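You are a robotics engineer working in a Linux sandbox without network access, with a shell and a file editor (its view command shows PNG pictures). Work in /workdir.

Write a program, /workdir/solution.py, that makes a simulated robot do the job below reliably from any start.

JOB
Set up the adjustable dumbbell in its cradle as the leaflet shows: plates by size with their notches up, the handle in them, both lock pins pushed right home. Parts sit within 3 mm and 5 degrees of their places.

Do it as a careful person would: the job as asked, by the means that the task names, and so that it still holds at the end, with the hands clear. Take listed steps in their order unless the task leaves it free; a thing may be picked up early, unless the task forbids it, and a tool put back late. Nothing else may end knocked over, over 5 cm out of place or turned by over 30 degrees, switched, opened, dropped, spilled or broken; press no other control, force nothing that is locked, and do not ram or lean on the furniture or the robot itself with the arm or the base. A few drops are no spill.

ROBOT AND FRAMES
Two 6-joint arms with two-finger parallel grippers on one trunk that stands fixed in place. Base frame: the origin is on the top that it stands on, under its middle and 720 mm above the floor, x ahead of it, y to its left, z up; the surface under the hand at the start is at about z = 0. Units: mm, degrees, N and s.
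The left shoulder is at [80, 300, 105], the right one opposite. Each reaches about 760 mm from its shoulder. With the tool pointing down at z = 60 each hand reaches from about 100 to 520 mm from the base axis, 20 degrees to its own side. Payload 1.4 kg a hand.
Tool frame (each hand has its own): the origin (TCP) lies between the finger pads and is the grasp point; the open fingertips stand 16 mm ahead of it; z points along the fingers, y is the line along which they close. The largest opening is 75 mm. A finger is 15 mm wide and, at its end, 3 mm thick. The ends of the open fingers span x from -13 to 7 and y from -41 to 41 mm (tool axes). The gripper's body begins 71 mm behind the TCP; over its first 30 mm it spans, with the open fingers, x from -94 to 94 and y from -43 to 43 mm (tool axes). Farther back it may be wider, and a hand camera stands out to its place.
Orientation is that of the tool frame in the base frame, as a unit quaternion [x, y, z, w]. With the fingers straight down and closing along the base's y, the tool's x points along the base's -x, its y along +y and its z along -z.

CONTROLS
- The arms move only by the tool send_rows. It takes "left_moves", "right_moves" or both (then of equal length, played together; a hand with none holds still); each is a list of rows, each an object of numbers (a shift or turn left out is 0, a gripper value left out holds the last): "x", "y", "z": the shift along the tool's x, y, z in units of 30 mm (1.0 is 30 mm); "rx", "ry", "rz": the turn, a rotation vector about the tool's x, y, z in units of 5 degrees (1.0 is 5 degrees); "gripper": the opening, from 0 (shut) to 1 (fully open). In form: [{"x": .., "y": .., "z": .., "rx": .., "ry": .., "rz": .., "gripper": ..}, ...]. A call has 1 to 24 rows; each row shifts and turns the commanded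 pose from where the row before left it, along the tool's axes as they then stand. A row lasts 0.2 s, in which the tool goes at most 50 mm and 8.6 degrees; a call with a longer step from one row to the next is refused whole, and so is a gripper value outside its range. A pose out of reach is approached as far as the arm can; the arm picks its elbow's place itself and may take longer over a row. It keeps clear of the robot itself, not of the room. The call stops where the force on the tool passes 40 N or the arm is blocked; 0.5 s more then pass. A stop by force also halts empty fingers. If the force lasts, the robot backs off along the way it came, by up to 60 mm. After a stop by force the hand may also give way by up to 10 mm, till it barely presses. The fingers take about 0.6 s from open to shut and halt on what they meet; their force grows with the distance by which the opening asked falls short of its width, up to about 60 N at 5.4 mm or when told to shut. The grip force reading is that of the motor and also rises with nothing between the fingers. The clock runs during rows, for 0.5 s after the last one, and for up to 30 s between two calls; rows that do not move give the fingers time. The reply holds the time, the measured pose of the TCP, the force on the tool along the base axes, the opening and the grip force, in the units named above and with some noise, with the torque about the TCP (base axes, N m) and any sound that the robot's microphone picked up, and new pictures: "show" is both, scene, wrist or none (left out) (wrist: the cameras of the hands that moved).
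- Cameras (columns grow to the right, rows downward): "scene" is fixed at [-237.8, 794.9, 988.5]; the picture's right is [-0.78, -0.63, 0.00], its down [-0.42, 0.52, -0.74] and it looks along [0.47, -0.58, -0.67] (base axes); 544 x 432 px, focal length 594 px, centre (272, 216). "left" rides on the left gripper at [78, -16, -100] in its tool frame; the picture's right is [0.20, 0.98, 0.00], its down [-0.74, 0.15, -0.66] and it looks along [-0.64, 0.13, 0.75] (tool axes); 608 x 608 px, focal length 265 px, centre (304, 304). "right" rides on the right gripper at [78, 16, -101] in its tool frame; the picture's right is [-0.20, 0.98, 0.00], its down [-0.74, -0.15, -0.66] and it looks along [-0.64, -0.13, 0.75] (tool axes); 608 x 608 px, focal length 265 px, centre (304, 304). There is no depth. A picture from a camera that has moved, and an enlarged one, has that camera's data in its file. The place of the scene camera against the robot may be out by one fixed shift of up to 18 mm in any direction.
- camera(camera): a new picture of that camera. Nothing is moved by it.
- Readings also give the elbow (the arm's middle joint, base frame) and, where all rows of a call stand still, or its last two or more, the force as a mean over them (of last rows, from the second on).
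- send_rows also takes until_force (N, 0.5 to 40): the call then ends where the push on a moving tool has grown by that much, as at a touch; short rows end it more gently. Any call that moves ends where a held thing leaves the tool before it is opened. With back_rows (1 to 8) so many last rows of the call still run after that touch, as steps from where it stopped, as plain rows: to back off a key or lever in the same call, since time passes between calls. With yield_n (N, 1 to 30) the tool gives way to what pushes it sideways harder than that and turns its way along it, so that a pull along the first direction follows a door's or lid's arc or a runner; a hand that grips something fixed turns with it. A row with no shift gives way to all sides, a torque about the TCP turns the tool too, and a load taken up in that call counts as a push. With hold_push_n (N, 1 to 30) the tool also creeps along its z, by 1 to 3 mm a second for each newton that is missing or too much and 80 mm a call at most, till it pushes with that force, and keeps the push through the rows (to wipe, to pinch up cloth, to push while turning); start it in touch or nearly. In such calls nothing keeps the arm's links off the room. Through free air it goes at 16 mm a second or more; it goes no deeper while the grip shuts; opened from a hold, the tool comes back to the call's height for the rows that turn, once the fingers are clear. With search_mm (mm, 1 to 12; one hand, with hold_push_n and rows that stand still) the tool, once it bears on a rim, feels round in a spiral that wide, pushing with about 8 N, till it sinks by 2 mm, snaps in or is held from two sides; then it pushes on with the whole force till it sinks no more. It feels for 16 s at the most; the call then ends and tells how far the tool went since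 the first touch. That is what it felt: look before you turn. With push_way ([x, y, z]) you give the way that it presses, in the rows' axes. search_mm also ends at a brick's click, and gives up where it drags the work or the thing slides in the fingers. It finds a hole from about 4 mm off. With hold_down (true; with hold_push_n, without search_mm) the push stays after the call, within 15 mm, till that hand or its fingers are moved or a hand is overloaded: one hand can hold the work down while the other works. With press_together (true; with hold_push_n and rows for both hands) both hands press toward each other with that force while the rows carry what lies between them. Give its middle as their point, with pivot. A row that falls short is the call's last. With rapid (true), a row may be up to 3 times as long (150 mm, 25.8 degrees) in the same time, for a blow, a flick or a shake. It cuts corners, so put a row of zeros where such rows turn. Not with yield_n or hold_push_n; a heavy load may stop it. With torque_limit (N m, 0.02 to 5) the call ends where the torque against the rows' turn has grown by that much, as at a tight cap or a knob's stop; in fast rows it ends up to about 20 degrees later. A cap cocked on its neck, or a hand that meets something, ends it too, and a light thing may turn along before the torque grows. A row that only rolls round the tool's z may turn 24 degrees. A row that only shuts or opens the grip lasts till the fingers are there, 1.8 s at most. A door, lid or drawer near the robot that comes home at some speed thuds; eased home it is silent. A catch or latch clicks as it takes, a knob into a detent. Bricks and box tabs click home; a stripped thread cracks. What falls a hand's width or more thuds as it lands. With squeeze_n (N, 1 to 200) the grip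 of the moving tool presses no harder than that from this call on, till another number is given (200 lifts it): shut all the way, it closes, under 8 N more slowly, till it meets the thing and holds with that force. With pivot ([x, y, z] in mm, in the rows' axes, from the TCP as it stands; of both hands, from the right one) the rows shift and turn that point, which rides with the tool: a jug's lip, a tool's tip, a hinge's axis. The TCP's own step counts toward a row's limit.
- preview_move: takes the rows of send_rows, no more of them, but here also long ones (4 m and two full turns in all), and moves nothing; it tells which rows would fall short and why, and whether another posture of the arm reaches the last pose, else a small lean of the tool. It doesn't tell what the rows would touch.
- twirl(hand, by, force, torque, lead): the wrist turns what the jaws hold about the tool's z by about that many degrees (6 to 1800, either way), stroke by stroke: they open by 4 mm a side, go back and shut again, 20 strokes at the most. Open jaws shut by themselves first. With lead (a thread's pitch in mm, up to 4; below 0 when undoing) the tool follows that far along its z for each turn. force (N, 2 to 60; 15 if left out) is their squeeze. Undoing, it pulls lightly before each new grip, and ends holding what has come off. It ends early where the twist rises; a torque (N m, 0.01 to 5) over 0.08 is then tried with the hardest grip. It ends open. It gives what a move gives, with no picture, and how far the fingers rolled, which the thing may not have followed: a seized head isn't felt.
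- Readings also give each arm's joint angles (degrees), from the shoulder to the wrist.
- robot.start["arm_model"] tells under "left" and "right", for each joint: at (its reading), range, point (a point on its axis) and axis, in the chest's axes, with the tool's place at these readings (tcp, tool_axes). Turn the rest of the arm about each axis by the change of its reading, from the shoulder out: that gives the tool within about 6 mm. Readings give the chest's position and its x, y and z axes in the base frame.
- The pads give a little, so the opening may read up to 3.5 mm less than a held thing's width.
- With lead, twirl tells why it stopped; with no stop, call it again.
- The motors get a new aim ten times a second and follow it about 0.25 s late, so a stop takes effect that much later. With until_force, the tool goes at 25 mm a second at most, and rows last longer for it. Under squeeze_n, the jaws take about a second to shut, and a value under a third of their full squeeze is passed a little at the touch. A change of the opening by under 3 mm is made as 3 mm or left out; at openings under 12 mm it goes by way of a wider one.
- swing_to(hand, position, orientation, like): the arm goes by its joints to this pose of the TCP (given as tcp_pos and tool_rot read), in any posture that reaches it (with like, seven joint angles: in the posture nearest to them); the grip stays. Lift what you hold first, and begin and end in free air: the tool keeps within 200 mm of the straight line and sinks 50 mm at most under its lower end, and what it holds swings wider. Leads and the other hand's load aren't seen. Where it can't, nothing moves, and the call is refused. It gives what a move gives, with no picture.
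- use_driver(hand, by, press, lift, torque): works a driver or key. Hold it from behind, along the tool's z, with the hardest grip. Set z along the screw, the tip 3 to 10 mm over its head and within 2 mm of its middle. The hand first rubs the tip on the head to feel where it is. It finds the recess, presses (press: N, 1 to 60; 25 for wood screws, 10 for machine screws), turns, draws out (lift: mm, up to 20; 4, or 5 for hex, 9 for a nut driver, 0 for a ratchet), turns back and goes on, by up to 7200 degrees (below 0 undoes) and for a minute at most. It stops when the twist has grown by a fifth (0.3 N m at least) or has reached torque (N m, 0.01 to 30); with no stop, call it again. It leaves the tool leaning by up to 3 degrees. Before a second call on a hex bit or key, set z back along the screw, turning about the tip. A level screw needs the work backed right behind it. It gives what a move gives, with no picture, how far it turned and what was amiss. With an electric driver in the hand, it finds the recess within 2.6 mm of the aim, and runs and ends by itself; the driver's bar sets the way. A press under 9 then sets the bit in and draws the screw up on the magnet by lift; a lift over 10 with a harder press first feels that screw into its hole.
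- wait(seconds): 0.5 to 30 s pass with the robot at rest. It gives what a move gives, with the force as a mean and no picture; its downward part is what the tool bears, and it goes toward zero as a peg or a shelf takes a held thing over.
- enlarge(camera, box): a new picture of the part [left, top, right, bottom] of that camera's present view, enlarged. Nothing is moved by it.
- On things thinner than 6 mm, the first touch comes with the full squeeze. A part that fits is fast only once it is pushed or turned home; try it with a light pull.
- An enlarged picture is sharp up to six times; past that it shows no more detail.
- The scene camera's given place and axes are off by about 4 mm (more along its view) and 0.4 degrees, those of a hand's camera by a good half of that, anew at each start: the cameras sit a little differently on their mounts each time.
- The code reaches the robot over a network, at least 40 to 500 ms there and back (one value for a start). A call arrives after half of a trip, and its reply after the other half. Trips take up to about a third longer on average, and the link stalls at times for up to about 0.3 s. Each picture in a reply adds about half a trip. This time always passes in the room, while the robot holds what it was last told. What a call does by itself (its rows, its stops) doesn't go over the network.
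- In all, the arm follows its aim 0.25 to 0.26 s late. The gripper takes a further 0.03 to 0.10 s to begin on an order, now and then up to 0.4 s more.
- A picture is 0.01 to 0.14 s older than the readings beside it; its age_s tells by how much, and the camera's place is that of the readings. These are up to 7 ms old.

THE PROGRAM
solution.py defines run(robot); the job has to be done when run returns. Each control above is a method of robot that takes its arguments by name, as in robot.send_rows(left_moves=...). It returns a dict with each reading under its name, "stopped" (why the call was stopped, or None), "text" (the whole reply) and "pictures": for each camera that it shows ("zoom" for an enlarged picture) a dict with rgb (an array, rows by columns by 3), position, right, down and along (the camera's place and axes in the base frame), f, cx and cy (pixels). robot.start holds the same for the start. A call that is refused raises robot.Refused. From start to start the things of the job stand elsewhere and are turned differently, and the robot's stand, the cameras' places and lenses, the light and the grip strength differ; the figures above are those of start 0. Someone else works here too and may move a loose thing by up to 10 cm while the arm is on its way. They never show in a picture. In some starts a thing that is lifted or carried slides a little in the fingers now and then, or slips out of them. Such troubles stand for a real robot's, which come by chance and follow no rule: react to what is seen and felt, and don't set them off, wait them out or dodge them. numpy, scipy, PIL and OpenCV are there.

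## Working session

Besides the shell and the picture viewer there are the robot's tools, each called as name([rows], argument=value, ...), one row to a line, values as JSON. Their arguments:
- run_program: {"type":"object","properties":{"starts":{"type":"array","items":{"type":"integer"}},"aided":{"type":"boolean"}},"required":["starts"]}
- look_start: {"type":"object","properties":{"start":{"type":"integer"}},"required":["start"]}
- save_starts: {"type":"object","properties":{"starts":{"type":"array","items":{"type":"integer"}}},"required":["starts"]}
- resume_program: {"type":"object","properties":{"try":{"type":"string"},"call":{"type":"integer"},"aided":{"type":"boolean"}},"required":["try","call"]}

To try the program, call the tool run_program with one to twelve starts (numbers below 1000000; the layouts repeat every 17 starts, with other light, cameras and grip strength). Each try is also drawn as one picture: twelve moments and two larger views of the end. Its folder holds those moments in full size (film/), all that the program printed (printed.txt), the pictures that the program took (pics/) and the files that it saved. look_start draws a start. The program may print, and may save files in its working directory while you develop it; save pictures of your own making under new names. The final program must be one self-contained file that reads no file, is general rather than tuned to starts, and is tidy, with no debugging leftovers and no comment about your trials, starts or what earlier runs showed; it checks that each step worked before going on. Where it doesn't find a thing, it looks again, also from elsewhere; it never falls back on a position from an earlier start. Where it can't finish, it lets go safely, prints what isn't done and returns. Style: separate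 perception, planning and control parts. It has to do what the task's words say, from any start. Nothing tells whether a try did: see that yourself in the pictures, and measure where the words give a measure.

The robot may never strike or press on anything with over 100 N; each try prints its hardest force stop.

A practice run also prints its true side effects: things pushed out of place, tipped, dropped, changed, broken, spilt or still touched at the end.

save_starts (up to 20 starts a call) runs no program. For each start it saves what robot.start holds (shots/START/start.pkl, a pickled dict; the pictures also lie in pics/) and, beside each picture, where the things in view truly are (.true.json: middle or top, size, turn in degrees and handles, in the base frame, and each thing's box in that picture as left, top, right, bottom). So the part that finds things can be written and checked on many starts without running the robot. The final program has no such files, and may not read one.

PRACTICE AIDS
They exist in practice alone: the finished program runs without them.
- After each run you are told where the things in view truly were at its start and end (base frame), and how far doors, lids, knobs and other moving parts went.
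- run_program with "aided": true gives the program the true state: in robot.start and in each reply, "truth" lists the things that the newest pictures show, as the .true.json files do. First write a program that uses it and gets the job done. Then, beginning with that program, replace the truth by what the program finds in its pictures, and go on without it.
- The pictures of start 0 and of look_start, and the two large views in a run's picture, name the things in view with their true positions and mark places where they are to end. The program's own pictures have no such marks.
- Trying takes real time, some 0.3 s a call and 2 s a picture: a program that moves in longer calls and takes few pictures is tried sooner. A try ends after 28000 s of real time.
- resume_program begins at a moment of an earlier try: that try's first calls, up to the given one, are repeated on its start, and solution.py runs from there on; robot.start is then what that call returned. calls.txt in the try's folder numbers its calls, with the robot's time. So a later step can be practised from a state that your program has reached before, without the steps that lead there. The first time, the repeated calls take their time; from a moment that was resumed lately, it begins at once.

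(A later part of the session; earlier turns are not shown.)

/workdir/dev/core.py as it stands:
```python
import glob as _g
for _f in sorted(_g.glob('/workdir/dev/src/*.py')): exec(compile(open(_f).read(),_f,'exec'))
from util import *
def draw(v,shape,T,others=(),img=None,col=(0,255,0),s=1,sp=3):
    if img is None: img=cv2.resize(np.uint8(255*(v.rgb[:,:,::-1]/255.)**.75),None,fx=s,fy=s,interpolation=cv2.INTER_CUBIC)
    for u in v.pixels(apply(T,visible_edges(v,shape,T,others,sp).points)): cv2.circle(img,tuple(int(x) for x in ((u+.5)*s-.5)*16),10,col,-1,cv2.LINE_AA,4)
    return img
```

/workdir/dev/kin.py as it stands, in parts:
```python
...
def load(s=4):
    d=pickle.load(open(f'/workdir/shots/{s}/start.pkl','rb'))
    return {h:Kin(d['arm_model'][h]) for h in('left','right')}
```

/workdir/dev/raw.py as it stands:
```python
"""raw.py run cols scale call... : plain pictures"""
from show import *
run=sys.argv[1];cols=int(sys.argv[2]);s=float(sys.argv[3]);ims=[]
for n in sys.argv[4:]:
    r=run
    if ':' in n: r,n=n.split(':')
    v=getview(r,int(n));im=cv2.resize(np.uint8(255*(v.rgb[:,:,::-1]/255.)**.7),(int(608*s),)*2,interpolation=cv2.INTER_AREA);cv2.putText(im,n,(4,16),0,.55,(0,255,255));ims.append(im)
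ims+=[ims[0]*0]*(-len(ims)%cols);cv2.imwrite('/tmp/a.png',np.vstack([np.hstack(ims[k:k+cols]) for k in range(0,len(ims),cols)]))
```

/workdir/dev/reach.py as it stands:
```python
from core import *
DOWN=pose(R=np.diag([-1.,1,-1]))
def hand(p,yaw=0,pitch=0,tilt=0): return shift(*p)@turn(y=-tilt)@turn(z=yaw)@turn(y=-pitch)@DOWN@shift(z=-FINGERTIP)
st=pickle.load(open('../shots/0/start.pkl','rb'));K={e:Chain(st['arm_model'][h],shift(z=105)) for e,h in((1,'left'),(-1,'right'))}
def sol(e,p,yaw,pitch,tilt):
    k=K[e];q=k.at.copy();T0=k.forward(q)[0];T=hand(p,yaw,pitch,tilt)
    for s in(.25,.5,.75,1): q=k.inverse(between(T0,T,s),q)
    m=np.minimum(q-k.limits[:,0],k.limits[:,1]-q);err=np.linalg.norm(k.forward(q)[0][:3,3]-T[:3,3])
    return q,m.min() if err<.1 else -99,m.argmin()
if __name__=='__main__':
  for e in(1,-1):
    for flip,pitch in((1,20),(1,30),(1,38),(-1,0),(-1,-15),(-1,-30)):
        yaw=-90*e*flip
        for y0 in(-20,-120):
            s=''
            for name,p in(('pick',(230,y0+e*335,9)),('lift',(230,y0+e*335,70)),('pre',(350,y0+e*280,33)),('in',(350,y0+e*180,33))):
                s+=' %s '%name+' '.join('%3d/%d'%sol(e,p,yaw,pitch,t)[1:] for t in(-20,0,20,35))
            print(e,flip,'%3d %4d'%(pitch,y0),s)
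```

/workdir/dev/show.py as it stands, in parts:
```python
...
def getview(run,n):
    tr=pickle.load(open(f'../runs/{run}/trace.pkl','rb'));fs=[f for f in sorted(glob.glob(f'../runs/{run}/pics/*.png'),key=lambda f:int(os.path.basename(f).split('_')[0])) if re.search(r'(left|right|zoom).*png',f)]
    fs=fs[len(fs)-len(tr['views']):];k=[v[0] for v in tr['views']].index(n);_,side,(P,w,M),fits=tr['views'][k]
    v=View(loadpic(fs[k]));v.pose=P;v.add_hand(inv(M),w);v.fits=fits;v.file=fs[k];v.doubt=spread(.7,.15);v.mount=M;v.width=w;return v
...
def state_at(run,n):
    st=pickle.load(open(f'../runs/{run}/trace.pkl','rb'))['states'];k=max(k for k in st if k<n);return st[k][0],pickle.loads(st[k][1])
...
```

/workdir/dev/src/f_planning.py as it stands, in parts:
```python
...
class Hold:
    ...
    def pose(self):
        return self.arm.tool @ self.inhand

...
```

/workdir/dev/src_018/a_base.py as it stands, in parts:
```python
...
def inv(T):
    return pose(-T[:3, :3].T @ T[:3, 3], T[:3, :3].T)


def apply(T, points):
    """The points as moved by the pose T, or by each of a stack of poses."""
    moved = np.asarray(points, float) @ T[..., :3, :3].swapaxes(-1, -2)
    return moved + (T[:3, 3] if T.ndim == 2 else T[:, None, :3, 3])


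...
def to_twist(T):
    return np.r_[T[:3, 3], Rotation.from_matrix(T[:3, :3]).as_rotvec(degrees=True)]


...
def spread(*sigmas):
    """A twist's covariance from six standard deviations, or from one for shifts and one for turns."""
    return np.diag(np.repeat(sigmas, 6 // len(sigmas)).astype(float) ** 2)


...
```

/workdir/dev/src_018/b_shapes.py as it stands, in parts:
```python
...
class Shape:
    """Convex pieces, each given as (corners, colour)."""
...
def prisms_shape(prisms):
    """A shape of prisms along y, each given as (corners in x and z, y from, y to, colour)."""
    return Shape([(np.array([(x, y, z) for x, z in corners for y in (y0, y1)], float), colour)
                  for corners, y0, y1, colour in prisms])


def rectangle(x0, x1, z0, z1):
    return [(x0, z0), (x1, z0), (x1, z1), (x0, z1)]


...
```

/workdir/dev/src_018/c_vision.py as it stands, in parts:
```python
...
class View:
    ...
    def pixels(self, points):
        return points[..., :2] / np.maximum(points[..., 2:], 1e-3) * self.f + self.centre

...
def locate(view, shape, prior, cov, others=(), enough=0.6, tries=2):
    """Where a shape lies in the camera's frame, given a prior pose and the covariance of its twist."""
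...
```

```bash
cd /workdir; L(){ grep -v "orient.*NO$" runs/019_start$1/log.txt | grep -B$3 -A${4:-0} -m1 "$2" | cut -c1-170; echo; }; L 102 TROUBLE 7; L 107 TROUBLE 7; L 110 TROUBLE 7; L 106 STOPPED 14; L 103 STOPPED 24; cd dev; python3 -W ignore - <<'E'
from show import *
for s in range(101,113):
    calls=pickle.load(open(f'../runs/019_start{s}/calls.pkl','rb'))[0];seen=[]
    for c in calls:
        t=c[3].get('truth')
        if not t: continue
        t=t['things'] if isinstance(t,dict) else t
        for x in t:
            if x['name']=='dumbbell handle' and x['centre'][2]<42:
                k=(tuple(x['centre']),x['yaw'])
                if not seen or seen[-1][1]!=k: seen.append((c[0],k))
    print(s,seen[:4])
E
```

```text
  sight 155 blue 0.55 107 [  0.8 111.2  77.   -0.2   1.7   0.4] true-est [-0.8 -0.2  1. ] y-90.0 t1
  orient 156 l 0.54 515 
  sight 156 blue 0.30 90 [  1.  112.1  77.   -0.1   1.9   0.4] true-est [-1.  -0.1  1. ] y-90.0 t1
  grip 158 16 15.5 
  go 159 l [-20. 111. 150.] err [ 0.7 -1.7  0.5 -0.4 -0.7  0.1] F [-1.8  0.5 -0.9] w 15.5 
  orient 160 r 0.48 640 
  sight 160 blue 0.50 115 [  0.7 111.5  63.4   0.   -6.4   0. ] true-est [-0.7  0.5  0.6] y-90.0 t7
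TROUBLE 160 the blue plate does not sit right

  sight 87 red 0.57 116 [   2.3 -151.7   65.5    0.2   -1.2   -0.2] true-est [-6.3 -0.3 -0.5] y-91.0 t2
  orient 88 r 0.72 317 
  sight 88 red 0.28 82 [   2.3 -151.8   65.5    0.1   -1.2   -0.2] true-est [-6.3 -0.2 -0.5] y-91.0 t2
  grip 90 16 15.7 
  go 91 r [ -29. -152.  150.] err [ 3.6  0.7  0.8  0.3 -0.6 -0.2] F [-0.9  0.1 -1.4] w 15.7 
  orient 92 l 0.42 629 
  sight 92 red 0.66 133 [   7.  -152.9   62.    -0.     0.    -0. ] true-est [-6.  -0.1  0. ] y-90.0 t0
TROUBLE 92 the red plate does not sit right

  sight 147 blue 0.51 108 [  0.5 110.   75.4  -0.   -0.3  -0.2] true-est [-0.5  1.   0.6] y-90.0 t1
  orient 148 l 0.51 483 
  sight 148 blue 0.33 84 [  0.6 111.6  75.5   0.   -0.4   0. ] true-est [-0.6 -0.6  0.5] y-90.0 t1
  grip 150 16 15.7 
  go 151 l [-26. 110. 150.] err [ 1.1  0.1 -0.2 -0.2 -0.5 -0.2] F [-1.1  0.6 -0.6] w 15.7 
  orient 152 r 0.52 645 
  sight 152 blue 0.62 102 [  1.2 111.4  63.6   0.    9.4   0. ] true-est [-1.2 -0.4  1.4] y-90.0 t9
TROUBLE 152 the blue plate does not sit right

  orient 312 r 0.67 335 
  sight 312 orange 0.50 168 [  4.2   5.2 146.    5.3  -2.4   0.5] true-est [-2.2 -1.2  2. ] y-89.0 t6
  orient 313 l 0.66 1077 
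  sight 313 orange 0.54 170 [  2.8   4.1 146.6   5.5  -2.4   0.6] true-est [-0.8 -0.1  1.4] y-89.0 t6
  go 314 r [  0.   4. 127.] err [ 1.9  3.6 21.7  2.7 -1.9 -0.2] F [-1.9 -3.3  9.1] w 26.9 
  orient 315 r 0.60 358 
  sight 315 orange 0.49 168 [  3.7   6.4 149.1   2.8  -2.2  -0.2] true-est [-2.7 -0.4  1.9] y-90.0 t4
  orient 316 l 0.66 1065 
  sight 316 orange 0.48 176 [  2.1   5.4 150.    3.   -2.1  -0.2] true-est [-1.1  0.6  1. ] y-90.0 t4
  go 317 r [  0.   4. 126.] err [ 3.1  3.  22.6  2.8 -2.2  0. ] F [-4.8 -4.6 16.4] w 26.9 
  orient 318 r 0.63 367 
  sight 318 orange 0.49 167 [  4.1   6.4 148.8   3.   -2.6   0.1] true-est [-2.1 -0.4  1.2] y-90.0 t4
  orient 319 l 0.66 1065 
  sight 319 orange 0.51 184 [  2.7   5.5 149.4   3.3  -2.4   0.3] true-est [-0.7  0.5  0.6] y-90.0 t4
  go 320 r [ 0.  4. 94.] err [-0.8  3.6 54.4  6.1 -3.5 -0.3] F [ 0.  -0.5 -0.3] w 26.9 STOPPED stopped in row 13 (right hand): the arm was blocked; the commanded pose is 

  go 383 r [ -56. -333.   65.] err [-0.5 -1.8 -3.1 -0.2 -0.   0.1] F [-1.  -0.1 -1.2] w 22.6 
  sight 384 yellow 0.87 116 [ -56.6 -315.4   52.1   -0.     1.5  179.8] true-est [ 0.5 -5.6  1.5] y-82.0 t90
  go 385 r [  -0. -290.   46.] err [-0.5 -0.1 -0.2 -0.6  0.3 -0. ] F [-1.5  0.   1. ] w 22.6 
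  orient 386 r 0.48 222 
  go 387 r [  -0. -281.   46.] err [-1.8  1.1 -0.   0.1  0.4  0. ] F [ 1.9 -1.4 -0.9] w 22.6 
  orient 388 r 0.46 262 
  go 389 r [  -0. -279.   46.] err [ 1.1 -0.5 -0.5 -0.1  0.1 -0. ] F [-0.7  0.  -0.7] w 22.6 
  orient 390 r 0.54 267 
  go 391 r [  -0. -260.   46.] err [ 0.3 -6.9  0.4 -0.6 -0.8  0.1] F [-0.2 -6.5  0.2] w 22.6 
  orient 392 r 0.41 303 
  go 393 r [  -0. -232.   46.] err [-0.4 -0.5 -1.8 -0.3  0.2  0. ] F [ 0.8 -0.7 -0.4] w 22.6 
  orient 394 r 0.39 394 
  go 395 r [  -0. -202.   46.] err [-0.9 -0.9 -1.8 -0.6  0.3  0.2] F [ 1.1 -0.5  0.1] w 22.6 
  orient 396 r 0.33 552 
  go 397 r [  -0. -176.   46.] err [-0.6 -0.4 -1.6 -0.5  0.1  0.1] F [ 1.2 -0.5 -0.3] w 22.6 
  orient 398 r 0.32 556 
  go 399 r [  -0. -176.   46.] err [-0.6  2.7 -0.4  0.1  0.4  0.2] F [-0.5 -2.5 -1.7] w 22.6 
  orient 400 r 0.40 577 
  go 401 r [  -0. -176.   46.] err [ 0.6  1.6  1.   0.3  0.1 -0.2] F [-0.5 -7.9 -0.5] w 22.6 
  orient 402 r 0.41 544 
  grip 404 40 28.1 
  go 405 r [   1. -203.   71.] err [  1.   18.6 -22.7  -0.1   0.9   0.8] F [ -0.5  25.4 -23.2] w 28.1 
  orient 406 r 0.34 446 
  sight 406 yellow 0.73 21 [   0.1 -156.9   35.9    0.     0.  -179.9] true-est [-0.1 -1.1 -0.9] y-180.0 t90
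  go 407 r [  -0. -175.  160.] err [   1.1    2.  -115.7   -1.4    0.4    0.8] F [-5.4  3.1 -1.5] w 28.1 STOPPED stopped in row 3 (right hand): the force on the tool pass

101 [(1, ((229.0, -9.0, 40.0), -94.0))]
102 [(1, ((182.0, -49.0, 40.0), -88.0))]
103 [(1, ((189.0, -31.0, 40.0), -65.0)), (302, ((189.0, -31.0, 40.0), -64.0))]
104 [(1, ((249.0, -92.0, 40.0), 87.0))]
105 [(1, ((203.0, -51.0, 40.0), 68.0))]
106 [(1, ((202.0, -42.0, 40.0), -92.0))]
107 [(1, ((175.0, -45.0, 40.0), -105.0))]
108 [(1, ((224.0, -39.0, 40.0), 78.0))]
109 [(1, ((215.0, -26.0, 40.0), -92.0)), (306, ((214.0, -26.0, 40.0), -91.0))]
110 [(1, ((217.0, 23.0, 40.0), -79.0))]
111 [(1, ((210.0, 0.0, 40.0), -111.0)), (302, ((211.0, 0.0, 40.0), -111.0))]
112 [(1, ((196.0, -13.0, 40.0), 105.0)), (290, ((197.0, -12.0, 40.0), 105.0))]
```

View /workdir/runs/019_start104/film.png

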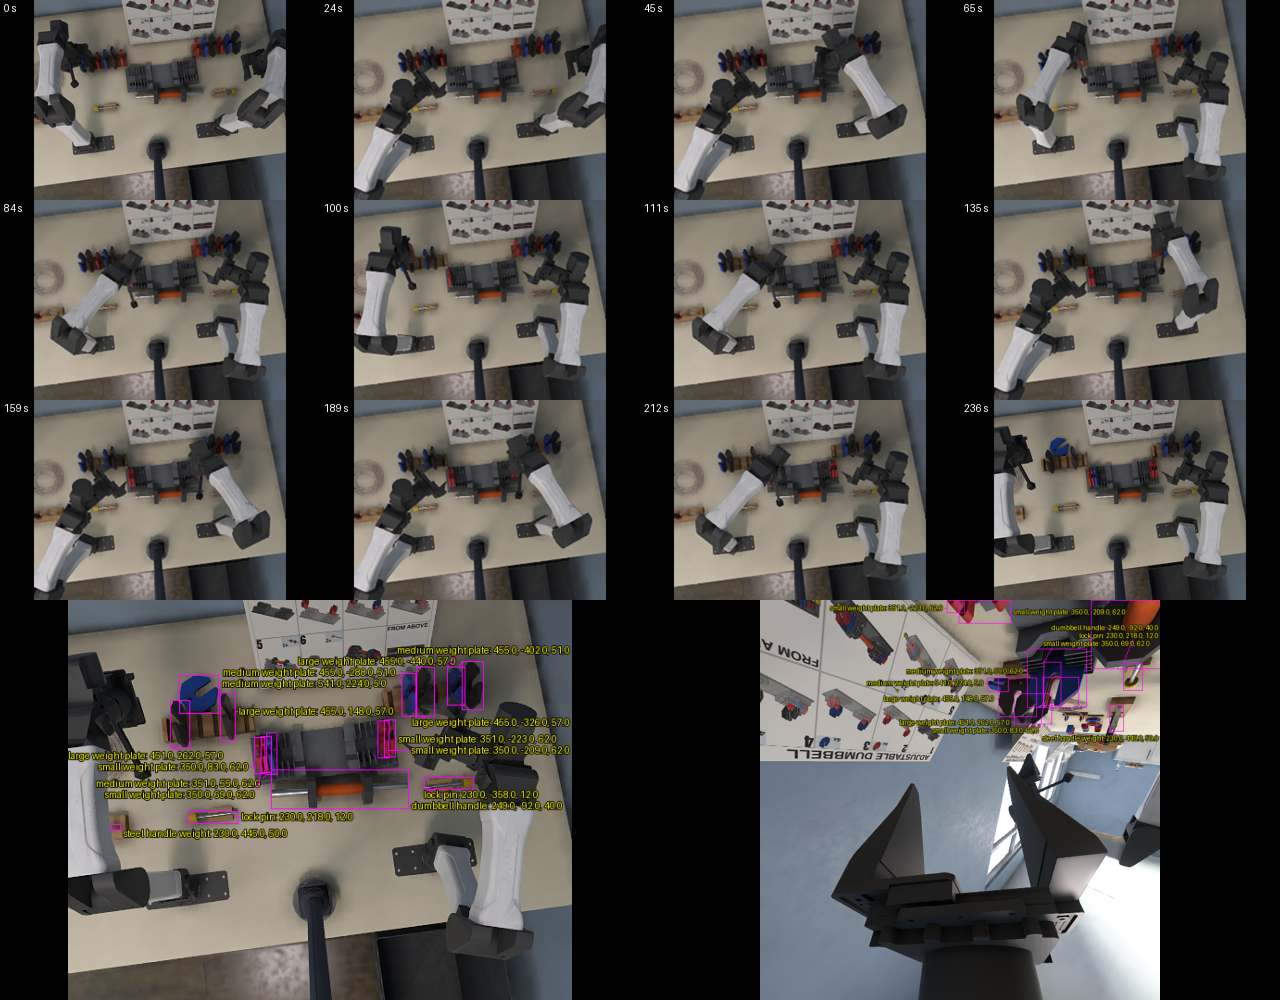

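```bash
cd /workdir/dev; export OMP_NUM_THREADS=1; python3 -W ignore raw.py 019_start103 3 0.85 402 406 019_start101:474 019_start106:318 019_start106:319 019_start107:92; cd ..; L(){ grep -v "orient.*NO$" runs/019_start$1/log.txt | grep -B$3 -A${4:-0} -m1 "$2" | cut -c1-150; echo; }; L 102 STOPPED 9; L 110 STOPPED 9; grep "orient.* l " runs/019_start107/log.txt | grep -v NO | tail -12 | tr '\n' ';';  L 106 seat_handle 0 22
```

```text
== ('seat_plate', ('blue', 1, 2)) call 160 t None real 275
  go 161 l [-24. 111. 157.] err [-0.   0.7  1.7 -0.  -0.4  0.1] F [0.9 0.4 1.4] w 26.6 
  orient 162 l 0.66 954 
  sight 162 blue 0.57 120 [  0.6 110.4  63.4  -1.1  -6.6  -1.9] true-est [-0.6  1.6  0.6] y-90.0 t7
  go 163 l [-24. 110. 132.] err [ 0.3 -1.8  0.8 -0.1  0.2  0.3] F [ 0.7 -0.3  0.7] w 26.6 
  orient 164 l 0.66 928 
  sight 164 blue 0.53 116 [  0.9 114.   62.6   0.2  -6.4   2.6] true-est [-0.9 -2.   1.4] y-90.0 t7
  go 165 l [-24. 114. 112.] err [-0.4 -1.1  9.7 -0.7 -1.  -0.1] F [-0.3 -0.6  4.7] w 26.6 
  grip 166 0 9.6 
  go 167 l [-30. 113. 228.] err [ 12.2  -1.4 -55.1  -1.4   1.9   0.5] F [ 0.1  0.3 -1.5] w 0.0 STOPPED stopped in row 4 (left hand): the held thing le

== ('seat_plate', ('blue', 1, 2)) call 152 t None real 252
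  go 153 l [-23. 111. 158.] err [-0.4 -0.8  2.8 -0.2 -0.4  0.2] F [ 0.3 -0.7  0. ] w 26.7 
  orient 154 l 0.61 1002 
  sight 154 blue 0.53 124 [  1.4 113.1  63.4   0.3   9.8   1.5] true-est [-1.4 -2.1  1.6] y-90.0 t9
  go 155 l [-23. 113. 132.] err [ 0.2 -0.3  2.4 -0.3 -0.2  0.1] F [ 1.7 -0.8  0.3] w 26.7 
  orient 156 l 0.59 935 
  sight 156 blue 0.52 111 [  1.5 110.8  63.5  -0.8   9.6  -1.6] true-est [-1.5  0.2  1.5] y-90.0 t9
  go 157 l [-23. 111. 112.] err [-0.2 -0.9  8.9  0.  -0.4  0. ] F [-1.3 -0.4  7.5] w 26.7 
  grip 158 0 9.3 
  go 159 l [-43. 112. 217.] err [10.8 -4.3 -3.4 -1.9 -0.3  0.6] F [ 0.9 -0.9  1.7] w 0.0 STOPPED stopped in row 8 (left hand): the held thing left the

  orient 42 l 0.70 326 ;  orient 57 l 0.66 513 ;  orient 59 l 0.69 491 ;  orient 61 l 0.68 479 ;  orient 64 l 0.67 450 ;  orient 70 l 0.48 672 ;  orient 82 l 0.44 669 ;  orient 87 l 0.43 611 ;  orient 92 l 0.42 629 ;  orient 102 l 0.43 671 ;  orient 109 l 0.43 630 ;  orient 114 l 0.43 629 ;== ('seat_handle', ()) call 290 t None real 467
  go 291 r [-132.  -73.  166.] err [-0.7  0.3  2.3  0.4 -0.4 -0.1] F [ 0.4 -0.3  0.7] w 75.0 
  orient 292 r 0.58 1737 
  sight 292 orange 0.60 366 [-147.2  -21.3   39.4    0.3   -0.1   -2. ] true-est [-0.8 -0.7  0.6] y-92.0 t0
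 found handle [[-147.0, -21.0, 39.0, 0.0, -0.0, -2.0]]
  go 293 r [-148.  -22.  142.] err [ 0.2  0.9  0.9  0.1 -0.4 -0.1] F [-0.2  1.   0. ] w 60.0 
  orient 294 r 0.54 1225 
  sight 294 orange 0.62 327 [-146.6  -20.8   38.     0.8   -0.2   -1.6] true-est [-1.4 -1.2  2. ] y-92.0 t0
  go 295 r [-147.  -21.   91.] err [ 2.2  0.7 -1.   0.3  0.1 -0.2] F [-0.5  0.4  0.6] w 60.0 
  orient 296 r 0.55 853 
  sight 296 orange 0.60 280 [-146.   -19.5   37.2    1.6   -0.    -1.4] true-est [-2.  -2.5  2.8] y-92.0 t0
  go 297 r [-147.  -20.   40.] err [-0.3  0.3  0.3 -0.  -0.1 -0.1] F [0.2 0.6 0.4] w 60.0 
  grip 298 0 26.9 
  go 299 r [-148.  -19.  171.] err [-0.4  0.6  0.8 -0.1 -0.2 -0. ] F [ 0.4 -1.  -6.7] w 26.9 
  orient 300 r 0.39 785 
  sight 300 orange 0.47 154 [-146.9  -20.2  171.1   -2.4   -0.2   -1.8] true-est [-4.1  0.2  1.9] y-92.0 t2
  go 301 l [ -4. 244. 227.] err [ 0.9  1.2 -1.5  0.4  0.3  0.1] F [-0.4 -0.1 -1.5] w 75.0 
  go 302 r [ -2.   2. 169.] err [ 1.9 -1.4  2.9  0.1 -0.1 -0.1] F [-0.8 -2.2 -8. ] w 26.9 
  orient 303 r 0.54 393 
  sight 303 orange 0.42 163 [  1.3   0.5 170.7   0.2   0.    0.1] true-est [-2.3 -0.5  2.3] y-89.0 t1
  orient 304 l 0.64 1187 
  sight 304 orange 0.60 178 [ -0.7  -1.5 172.2   0.8  -0.    0.6] true-est [-0.3  1.5  0.8] y-89.0 t1
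  go 305 r [  1.   4. 162.] err [-1.7  1.  -0.6  0.2  0.   0.1] F [ 0.6  0.2 -5.8] w 26.9 
```

View /tmp/a.png

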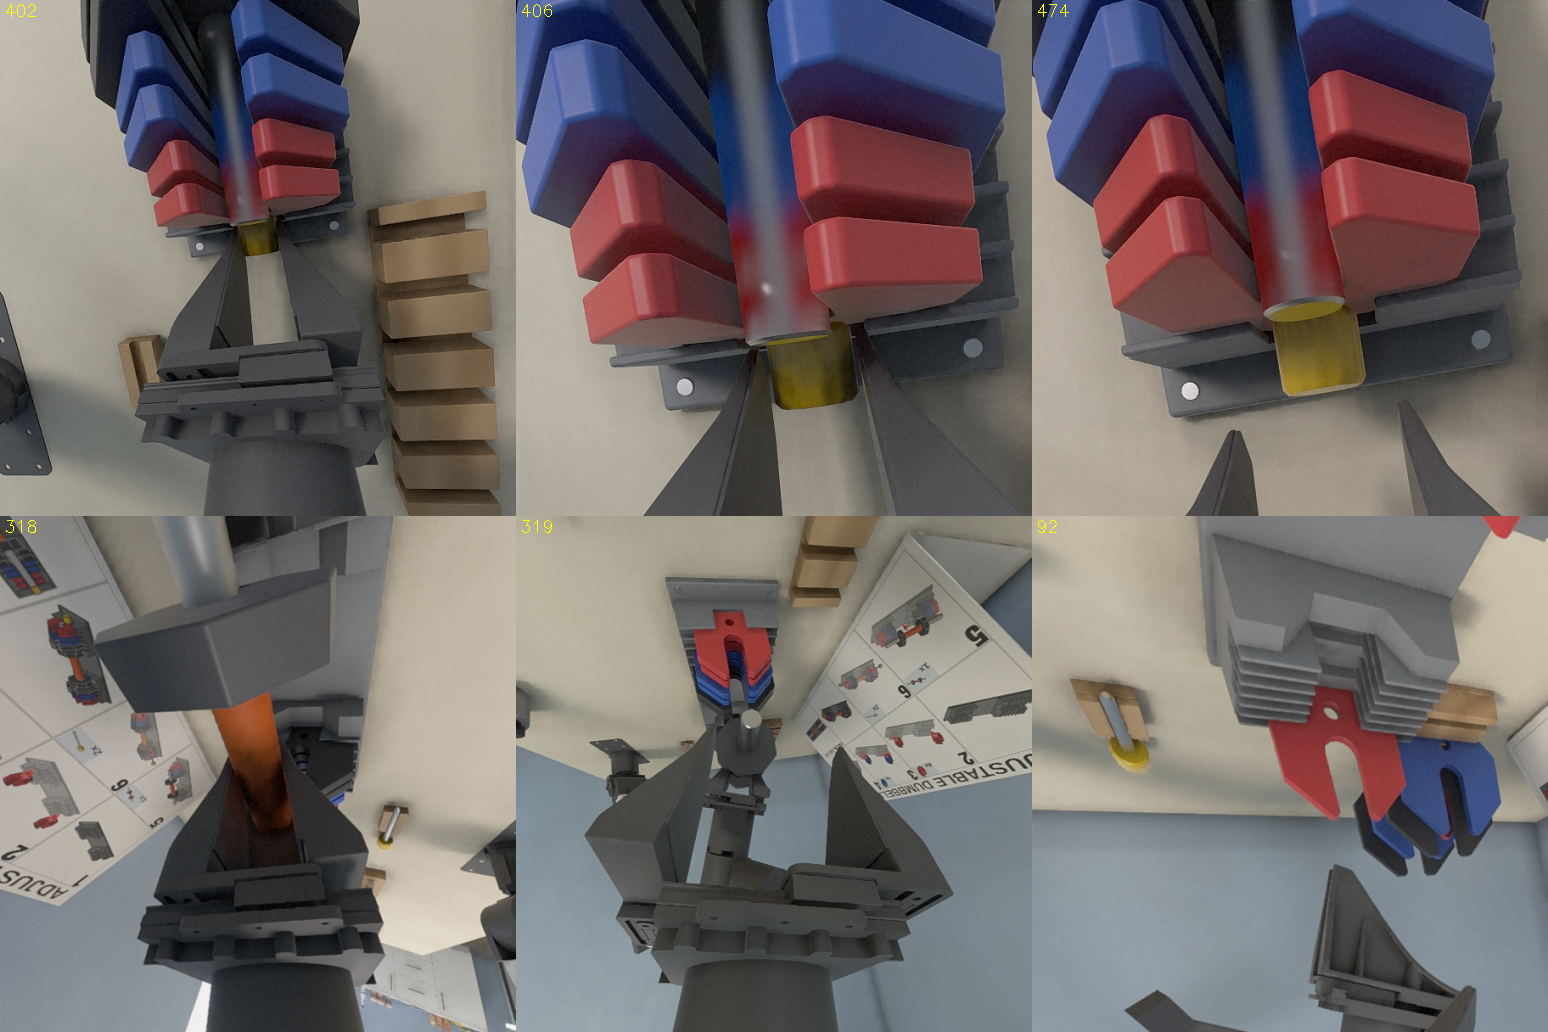

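```bash
cd /workdir; grep -v "orient" runs/019_start106/log.txt | grep -A9 "go 305" | cut -c1-150; cd dev; export OMP_NUM_THREADS=1 OPENBLAS_NUM_THREADS=1; grep -h "orient\|== " ../runs/019_start107/log.txt | sed -n 1,14p | tr '\n' ';'; python3 -W ignore - <<'E'
from show import *
import time
for run,ns in(('019_start107',(11,70,82,92)),):
  for n in ns:
    v=getview(run,n);key,d=state_at(run,n);cr=Shape(d['pieces'])
    for en in(0.42,1):
        t=time.time();f=locate(v,cr,inv(v.pose),spread(3,.7),[],en);print(n,en,'%.2f'%f.support,f.count,to_twist(v.pose@f.pose).round(1),'%.1fs'%(time.time()-t))
    if n==70:
        a=draw(v,cr,inv(v.pose),s=3,sp=4);b=draw(v,cr,f.pose,s=3,sp=4);u=v.pixels(apply(inv(v.pose),[0,0,20]))*3;x,y=int(u[0]),int(u[1])
        cv2.imwrite('/tmp/a.png',np.hstack([im[max(0,y-550):y+250,max(0,x-400):x+400] for im in(a,b)]))
E
```

```text
  go 305 r [  1.   4. 162.] err [-1.7  1.  -0.6  0.2  0.   0.1] F [ 0.6  0.2 -5.8] w 26.9 
  sight 306 orange 0.45 163 [  1.8   2.8 161.1  -0.4   0.   -0.5] true-est [-1.8 -0.8  2.9] y-90.0 t0
  sight 307 orange 0.52 185 [  0.4   1.  162.7   0.    0.1  -0.4] true-est [-0.4  1.   1.3] y-90.0 t0
  go 308 r [  1.   4. 128.] err [ 3.3  1.8 18.1  2.5 -2.1  0. ] F [0.9 0.1 0.5] w 26.9 
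  sight 309 orange 0.52 166 [  4.8   5.7 146.6   4.5  -2.2   1.2] true-est [-1.8 -0.7  2.4] y-89.0 t5
  sight 310 orange 0.56 171 [  3.6   4.6 147.5   5.   -2.1   1.3] true-est [-0.6  0.4  1.5] y-89.0 t5
  go 311 r [  0.   4. 128.] err [ 1.6  3.7 18.1  2.8 -1.9  0. ] F [-2.8 -2.9  2.7] w 26.9 
  sight 312 orange 0.50 168 [  4.2   5.2 146.    5.3  -2.4   0.5] true-est [-2.2 -1.2  2. ] y-89.0 t6
  sight 313 orange 0.54 170 [  2.8   4.1 146.6   5.5  -2.4   0.6] true-est [-0.8 -0.1  1.4] y-89.0 t6
  go 314 r [  0.   4. 127.] err [ 1.9  3.6 21.7  2.7 -1.9 -0.2] F [-1.9 -3.3  9.1] w 26.9 
== ('take_bearings', (1,)) call 0 t 0.0 real 0;  orient 3 l 0.73 878 ;  orient 5 l 0.68 1489 ;  orient 7 l 0.71 1340 ;  orient 9 l 0.76 573 ;== ('take_bearings', (-1,)) call 9 t None real 15;  orient 11 l 0.64 676 ;  orient 14 r 0.70 1219 ;  orient 16 r 0.66 1487 ;  orient 18 r 0.63 1250 ;  orient 20 r 0.72 580 ;== ('seat_plate', ('red', 1, 5)) call 20 t None real 36;  orient 22 r 0.60 691 ;  orient 24 l 0.60 691 NO;11 0.42 0.65 675 [ 0.1 -0.9 -0.3  0.1  0.3  0. ] 0.1s
11 1 0.65 675 [ 0.1 -0.8 -0.3  0.1  0.3  0. ] 0.5s
70 0.42 0.50 683 [ 0.  -1.3  0.8  0.6  0.2  0. ] 0.1s
70 1 0.63 682 [ 4.5  0.6  0.3 -0.  -0.1  0.3] 0.5s
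82 0.42 0.44 666 [-0.1 -1.9 -0.1  0.3  0.1  0.1] 0.1s
82 1 0.61 671 [ 4.7  1.7  1.   0.1 -0.1  0.2] 0.6s
92 0.42 0.57 671 [ 4.7  1.7  0.9  0.1 -0.1  0.2] 0.4s
92 1 0.57 671 [ 4.7  1.7  0.9  0.1 -0.1  0.2] 0.7s
```

View /tmp/a.png

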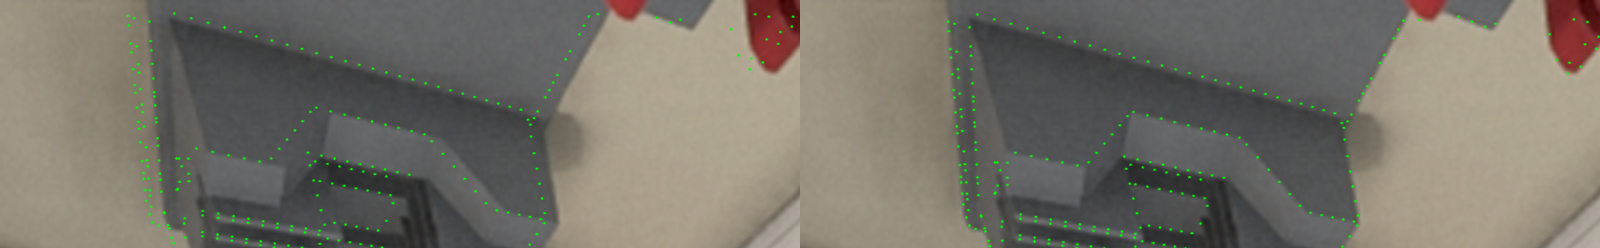

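```bash
cd /workdir/dev; export OMP_NUM_THREADS=1 OPENBLAS_NUM_THREADS=1; python3 -W ignore - <<'E'
from reach import *
print(K[1].limits.T, K[1].at);print(K[1].points.round(),K[1].axes.round(2),K[1].home[:3,3],sep='\n')
import json
for s in (0,):
  for t in json.load(open(f'../shots/{s}/pics/000_scene.true.json')) if isinstance(json.load(open(f'../shots/{s}/pics/000_scene.true.json')),list) else json.load(open(f'../shots/{s}/pics/000_scene.true.json'))['things']:
    if 'plate' not in t['name']: print({k:v for k,v in t.items() if k!='box'})
calls=pickle.load(open('../runs/019_start101/calls.pkl','rb'))[0]
seen=set()
for c in calls:
    t=c[3].get('truth') or [];t=t['things'] if isinstance(t,dict) else t
    for x in t:
        if x['name'] not in seen: seen.add(x['name']);print({k:v for k,v in x.items() if k!='box'})
E
python3 -W ignore raw.py 019_start101 3 0.85 11 24 72 $(grep -A4 "insert_pin', (1" ../runs/019_start101/log.txt | grep "orient.* l " | head -1 | awk '{print $2}') 250 270
```

```text
[[-148.  -88.    2.  -88.    2. -118.]
 [ 173.  118.  175.   88.  178.  118.]] [ 0.5  25.3  76.47 79.88 89.64  0.61]
[[ 60. 300.  64.]
 [ 80. 300. 105.]
 [193. 299. 344.]
 [445. 297. 352.]
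 [482. 296. 277.]
 [442. 296. 243.]]
[[ 0.    0.   -1.  ]
 [ 0.01  1.    0.  ]
 [ 0.01  1.    0.  ]
 [ 0.01  1.    0.  ]
 [ 1.   -0.01 -0.03]
 [ 0.03  0.01  1.  ]]
[394.  295.6 113.6]
{'name': 'lock pin', 'centre': [230.0, 268.0, 12.0], 'size': [24.0, 24.0, 118.0], 'yaw': -1.0, 'tilt': 90, 'foot_top_z': [0.0, 24.0]}
{'name': 'lock pin', 'centre': [230.0, -308.0, 12.0], 'size': [24.0, 24.0, 118.0], 'yaw': -179.0, 'tilt': 90, 'foot_top_z': [0.0, 24.0]}
{'name': 'dumbbell handle', 'centre': [182.0, -49.0, 40.0], 'size': [324.0, 80.0, 80.0], 'yaw': -88.0, 'tilt': 0, 'foot_top_z': [0.0, 80.0]}
{'name': 'steel handle weight', 'centre': [230.0, 495.0, 50.0], 'size': [12.0, 12.0, 90.0], 'yaw': -90.0, 'tilt': 0, 'foot_top_z': [5.0, 95.0]}
{'name': 'large weight plate', 'centre': [455.0, 312.0, 57.0], 'size': [10.0, 104.0, 104.0], 'yaw': -90.0, 'tilt': 0, 'foot_top_z': [5.0, 109.0]}
{'name': 'medium weight plate', 'centre': [455.0, 350.0, 51.0], 'size': [10.0, 92.0, 92.0], 'yaw': -90.0, 'tilt': 0, 'foot_top_z': [5.0, 97.0]}
{'name': 'small weight plate', 'centre': [455.0, 160.0, 45.0], 'size': [10.0, 80.0, 80.0], 'yaw': -90.0, 'tilt': 0, 'foot_top_z': [5.0, 85.0]}
{'name': 'lock pin', 'centre': [230.0, 268.0, 12.0], 'size': [24.0, 24.0, 118.0], 'yaw': -1.0, 'tilt': 90, 'foot_top_z': [0.0, 24.0]}
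{'name': 'dumbbell handle', 'centre': [229.0, -9.0, 40.0], 'size': [324.0, 80.0, 80.0], 'yaw': -94.0, 'tilt': 0, 'foot_top_z': [0.0, 80.0]}
{'name': 'white rope cord', 'centre': [417.0, 565.0, 3.0], 'corners': [[346.0, 500.0, 2.0], [472.0, 488.0, 2.0], [496.0, 604.0, 2.0], [345.0, 695.0, 36.0]], 'top_z': 36.0}
{'name': 'dumbbell leaflet', 'centre': [629.0, -20.0, 133.0], 'size': [420.0, 193.0, 265.0], 'yaw': -90.0, 'tilt': 0, 'foot_top_z': [0.0, 265.0]}
{'name': 'steel handle weight', 'centre': [230.0, 495.0, 50.0], 'size': [12.0, 12.0, 90.0], 'yaw': -90.0, 'tilt': 0, 'foot_top_z': [5.0, 95.0]}
```

View /tmp/a.png

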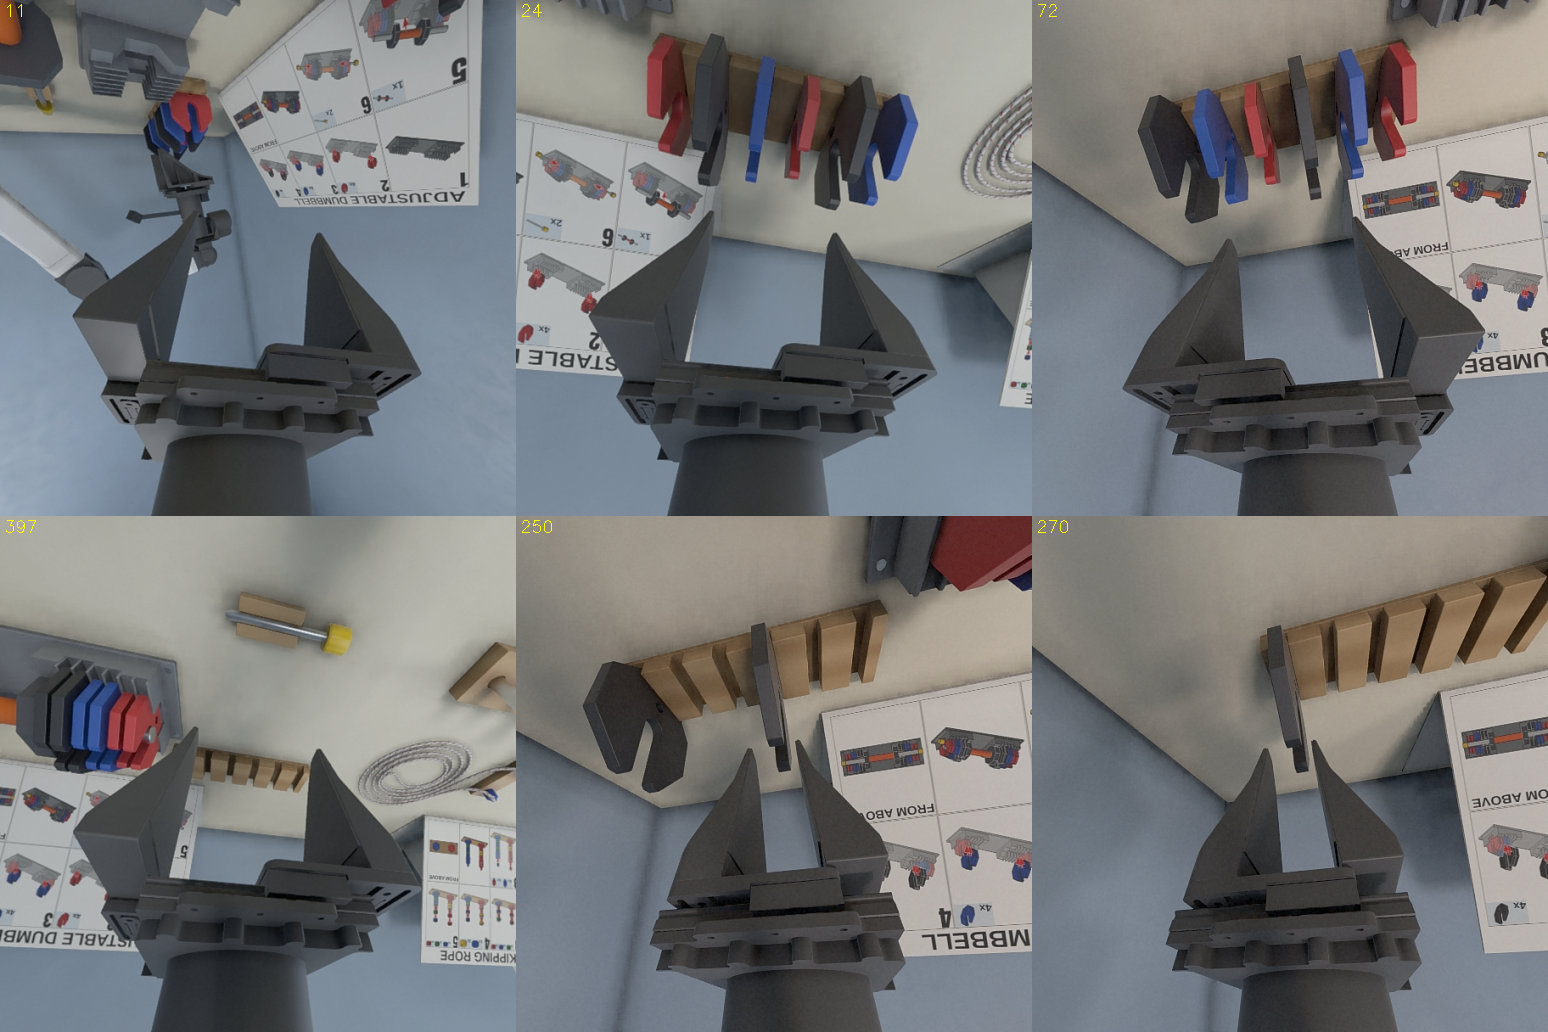

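View /workdir/start0/pics/000_scene.png

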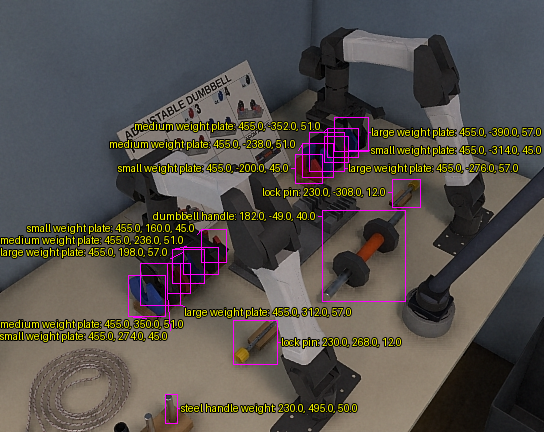

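```bash
cd /workdir/dev; export OMP_NUM_THREADS=1 OPENBLAS_NUM_THREADS=1; cat > t_rack.py <<'E'
from show import *
def rack(L,H,g,e,x0=105):
    ys=[180+38*k for k in range(6)];pr=[(rectangle(x0-L,x0+L,0,5),e*(ys[0]-g-12),e*(ys[-1]+g+12),'wood')]
    b=[ys[0]-g-10]+[y+s*g for y in ys for s in(-1,1)]+[ys[-1]+g+10]
    for a,c in zip(b[::2],b[1::2]): pr.append((rectangle(x0-L,x0+L,5,H),e*a,e*c,'wood'))
    return prisms_shape(pr)
L,H,g=map(float,sys.argv[1:4]);ims=[]
for run,n,e,c in(('019_start103',402,-1,(105,-240,20)),('019_start101',250,-1,(105,-240,20)),('019_start101',397,1,(105,270,20))):
    v=getview(run,n);s=3;im=draw(v,rack(L,H,g,e),inv(v.pose),s=s,sp=3);u=(v.pixels(apply(inv(v.pose),c))*s).astype(int)
    im=cv2.copyMakeBorder(im,400,400,400,400,0);ims.append(im[u[1]+100:u[1]+700,u[0]+100:u[0]+700])
cv2.imwrite('/tmp/a.png',np.hstack(ims))
E
python3 -W ignore t_rack.py 32 30 6
```

```text
(no output)
```

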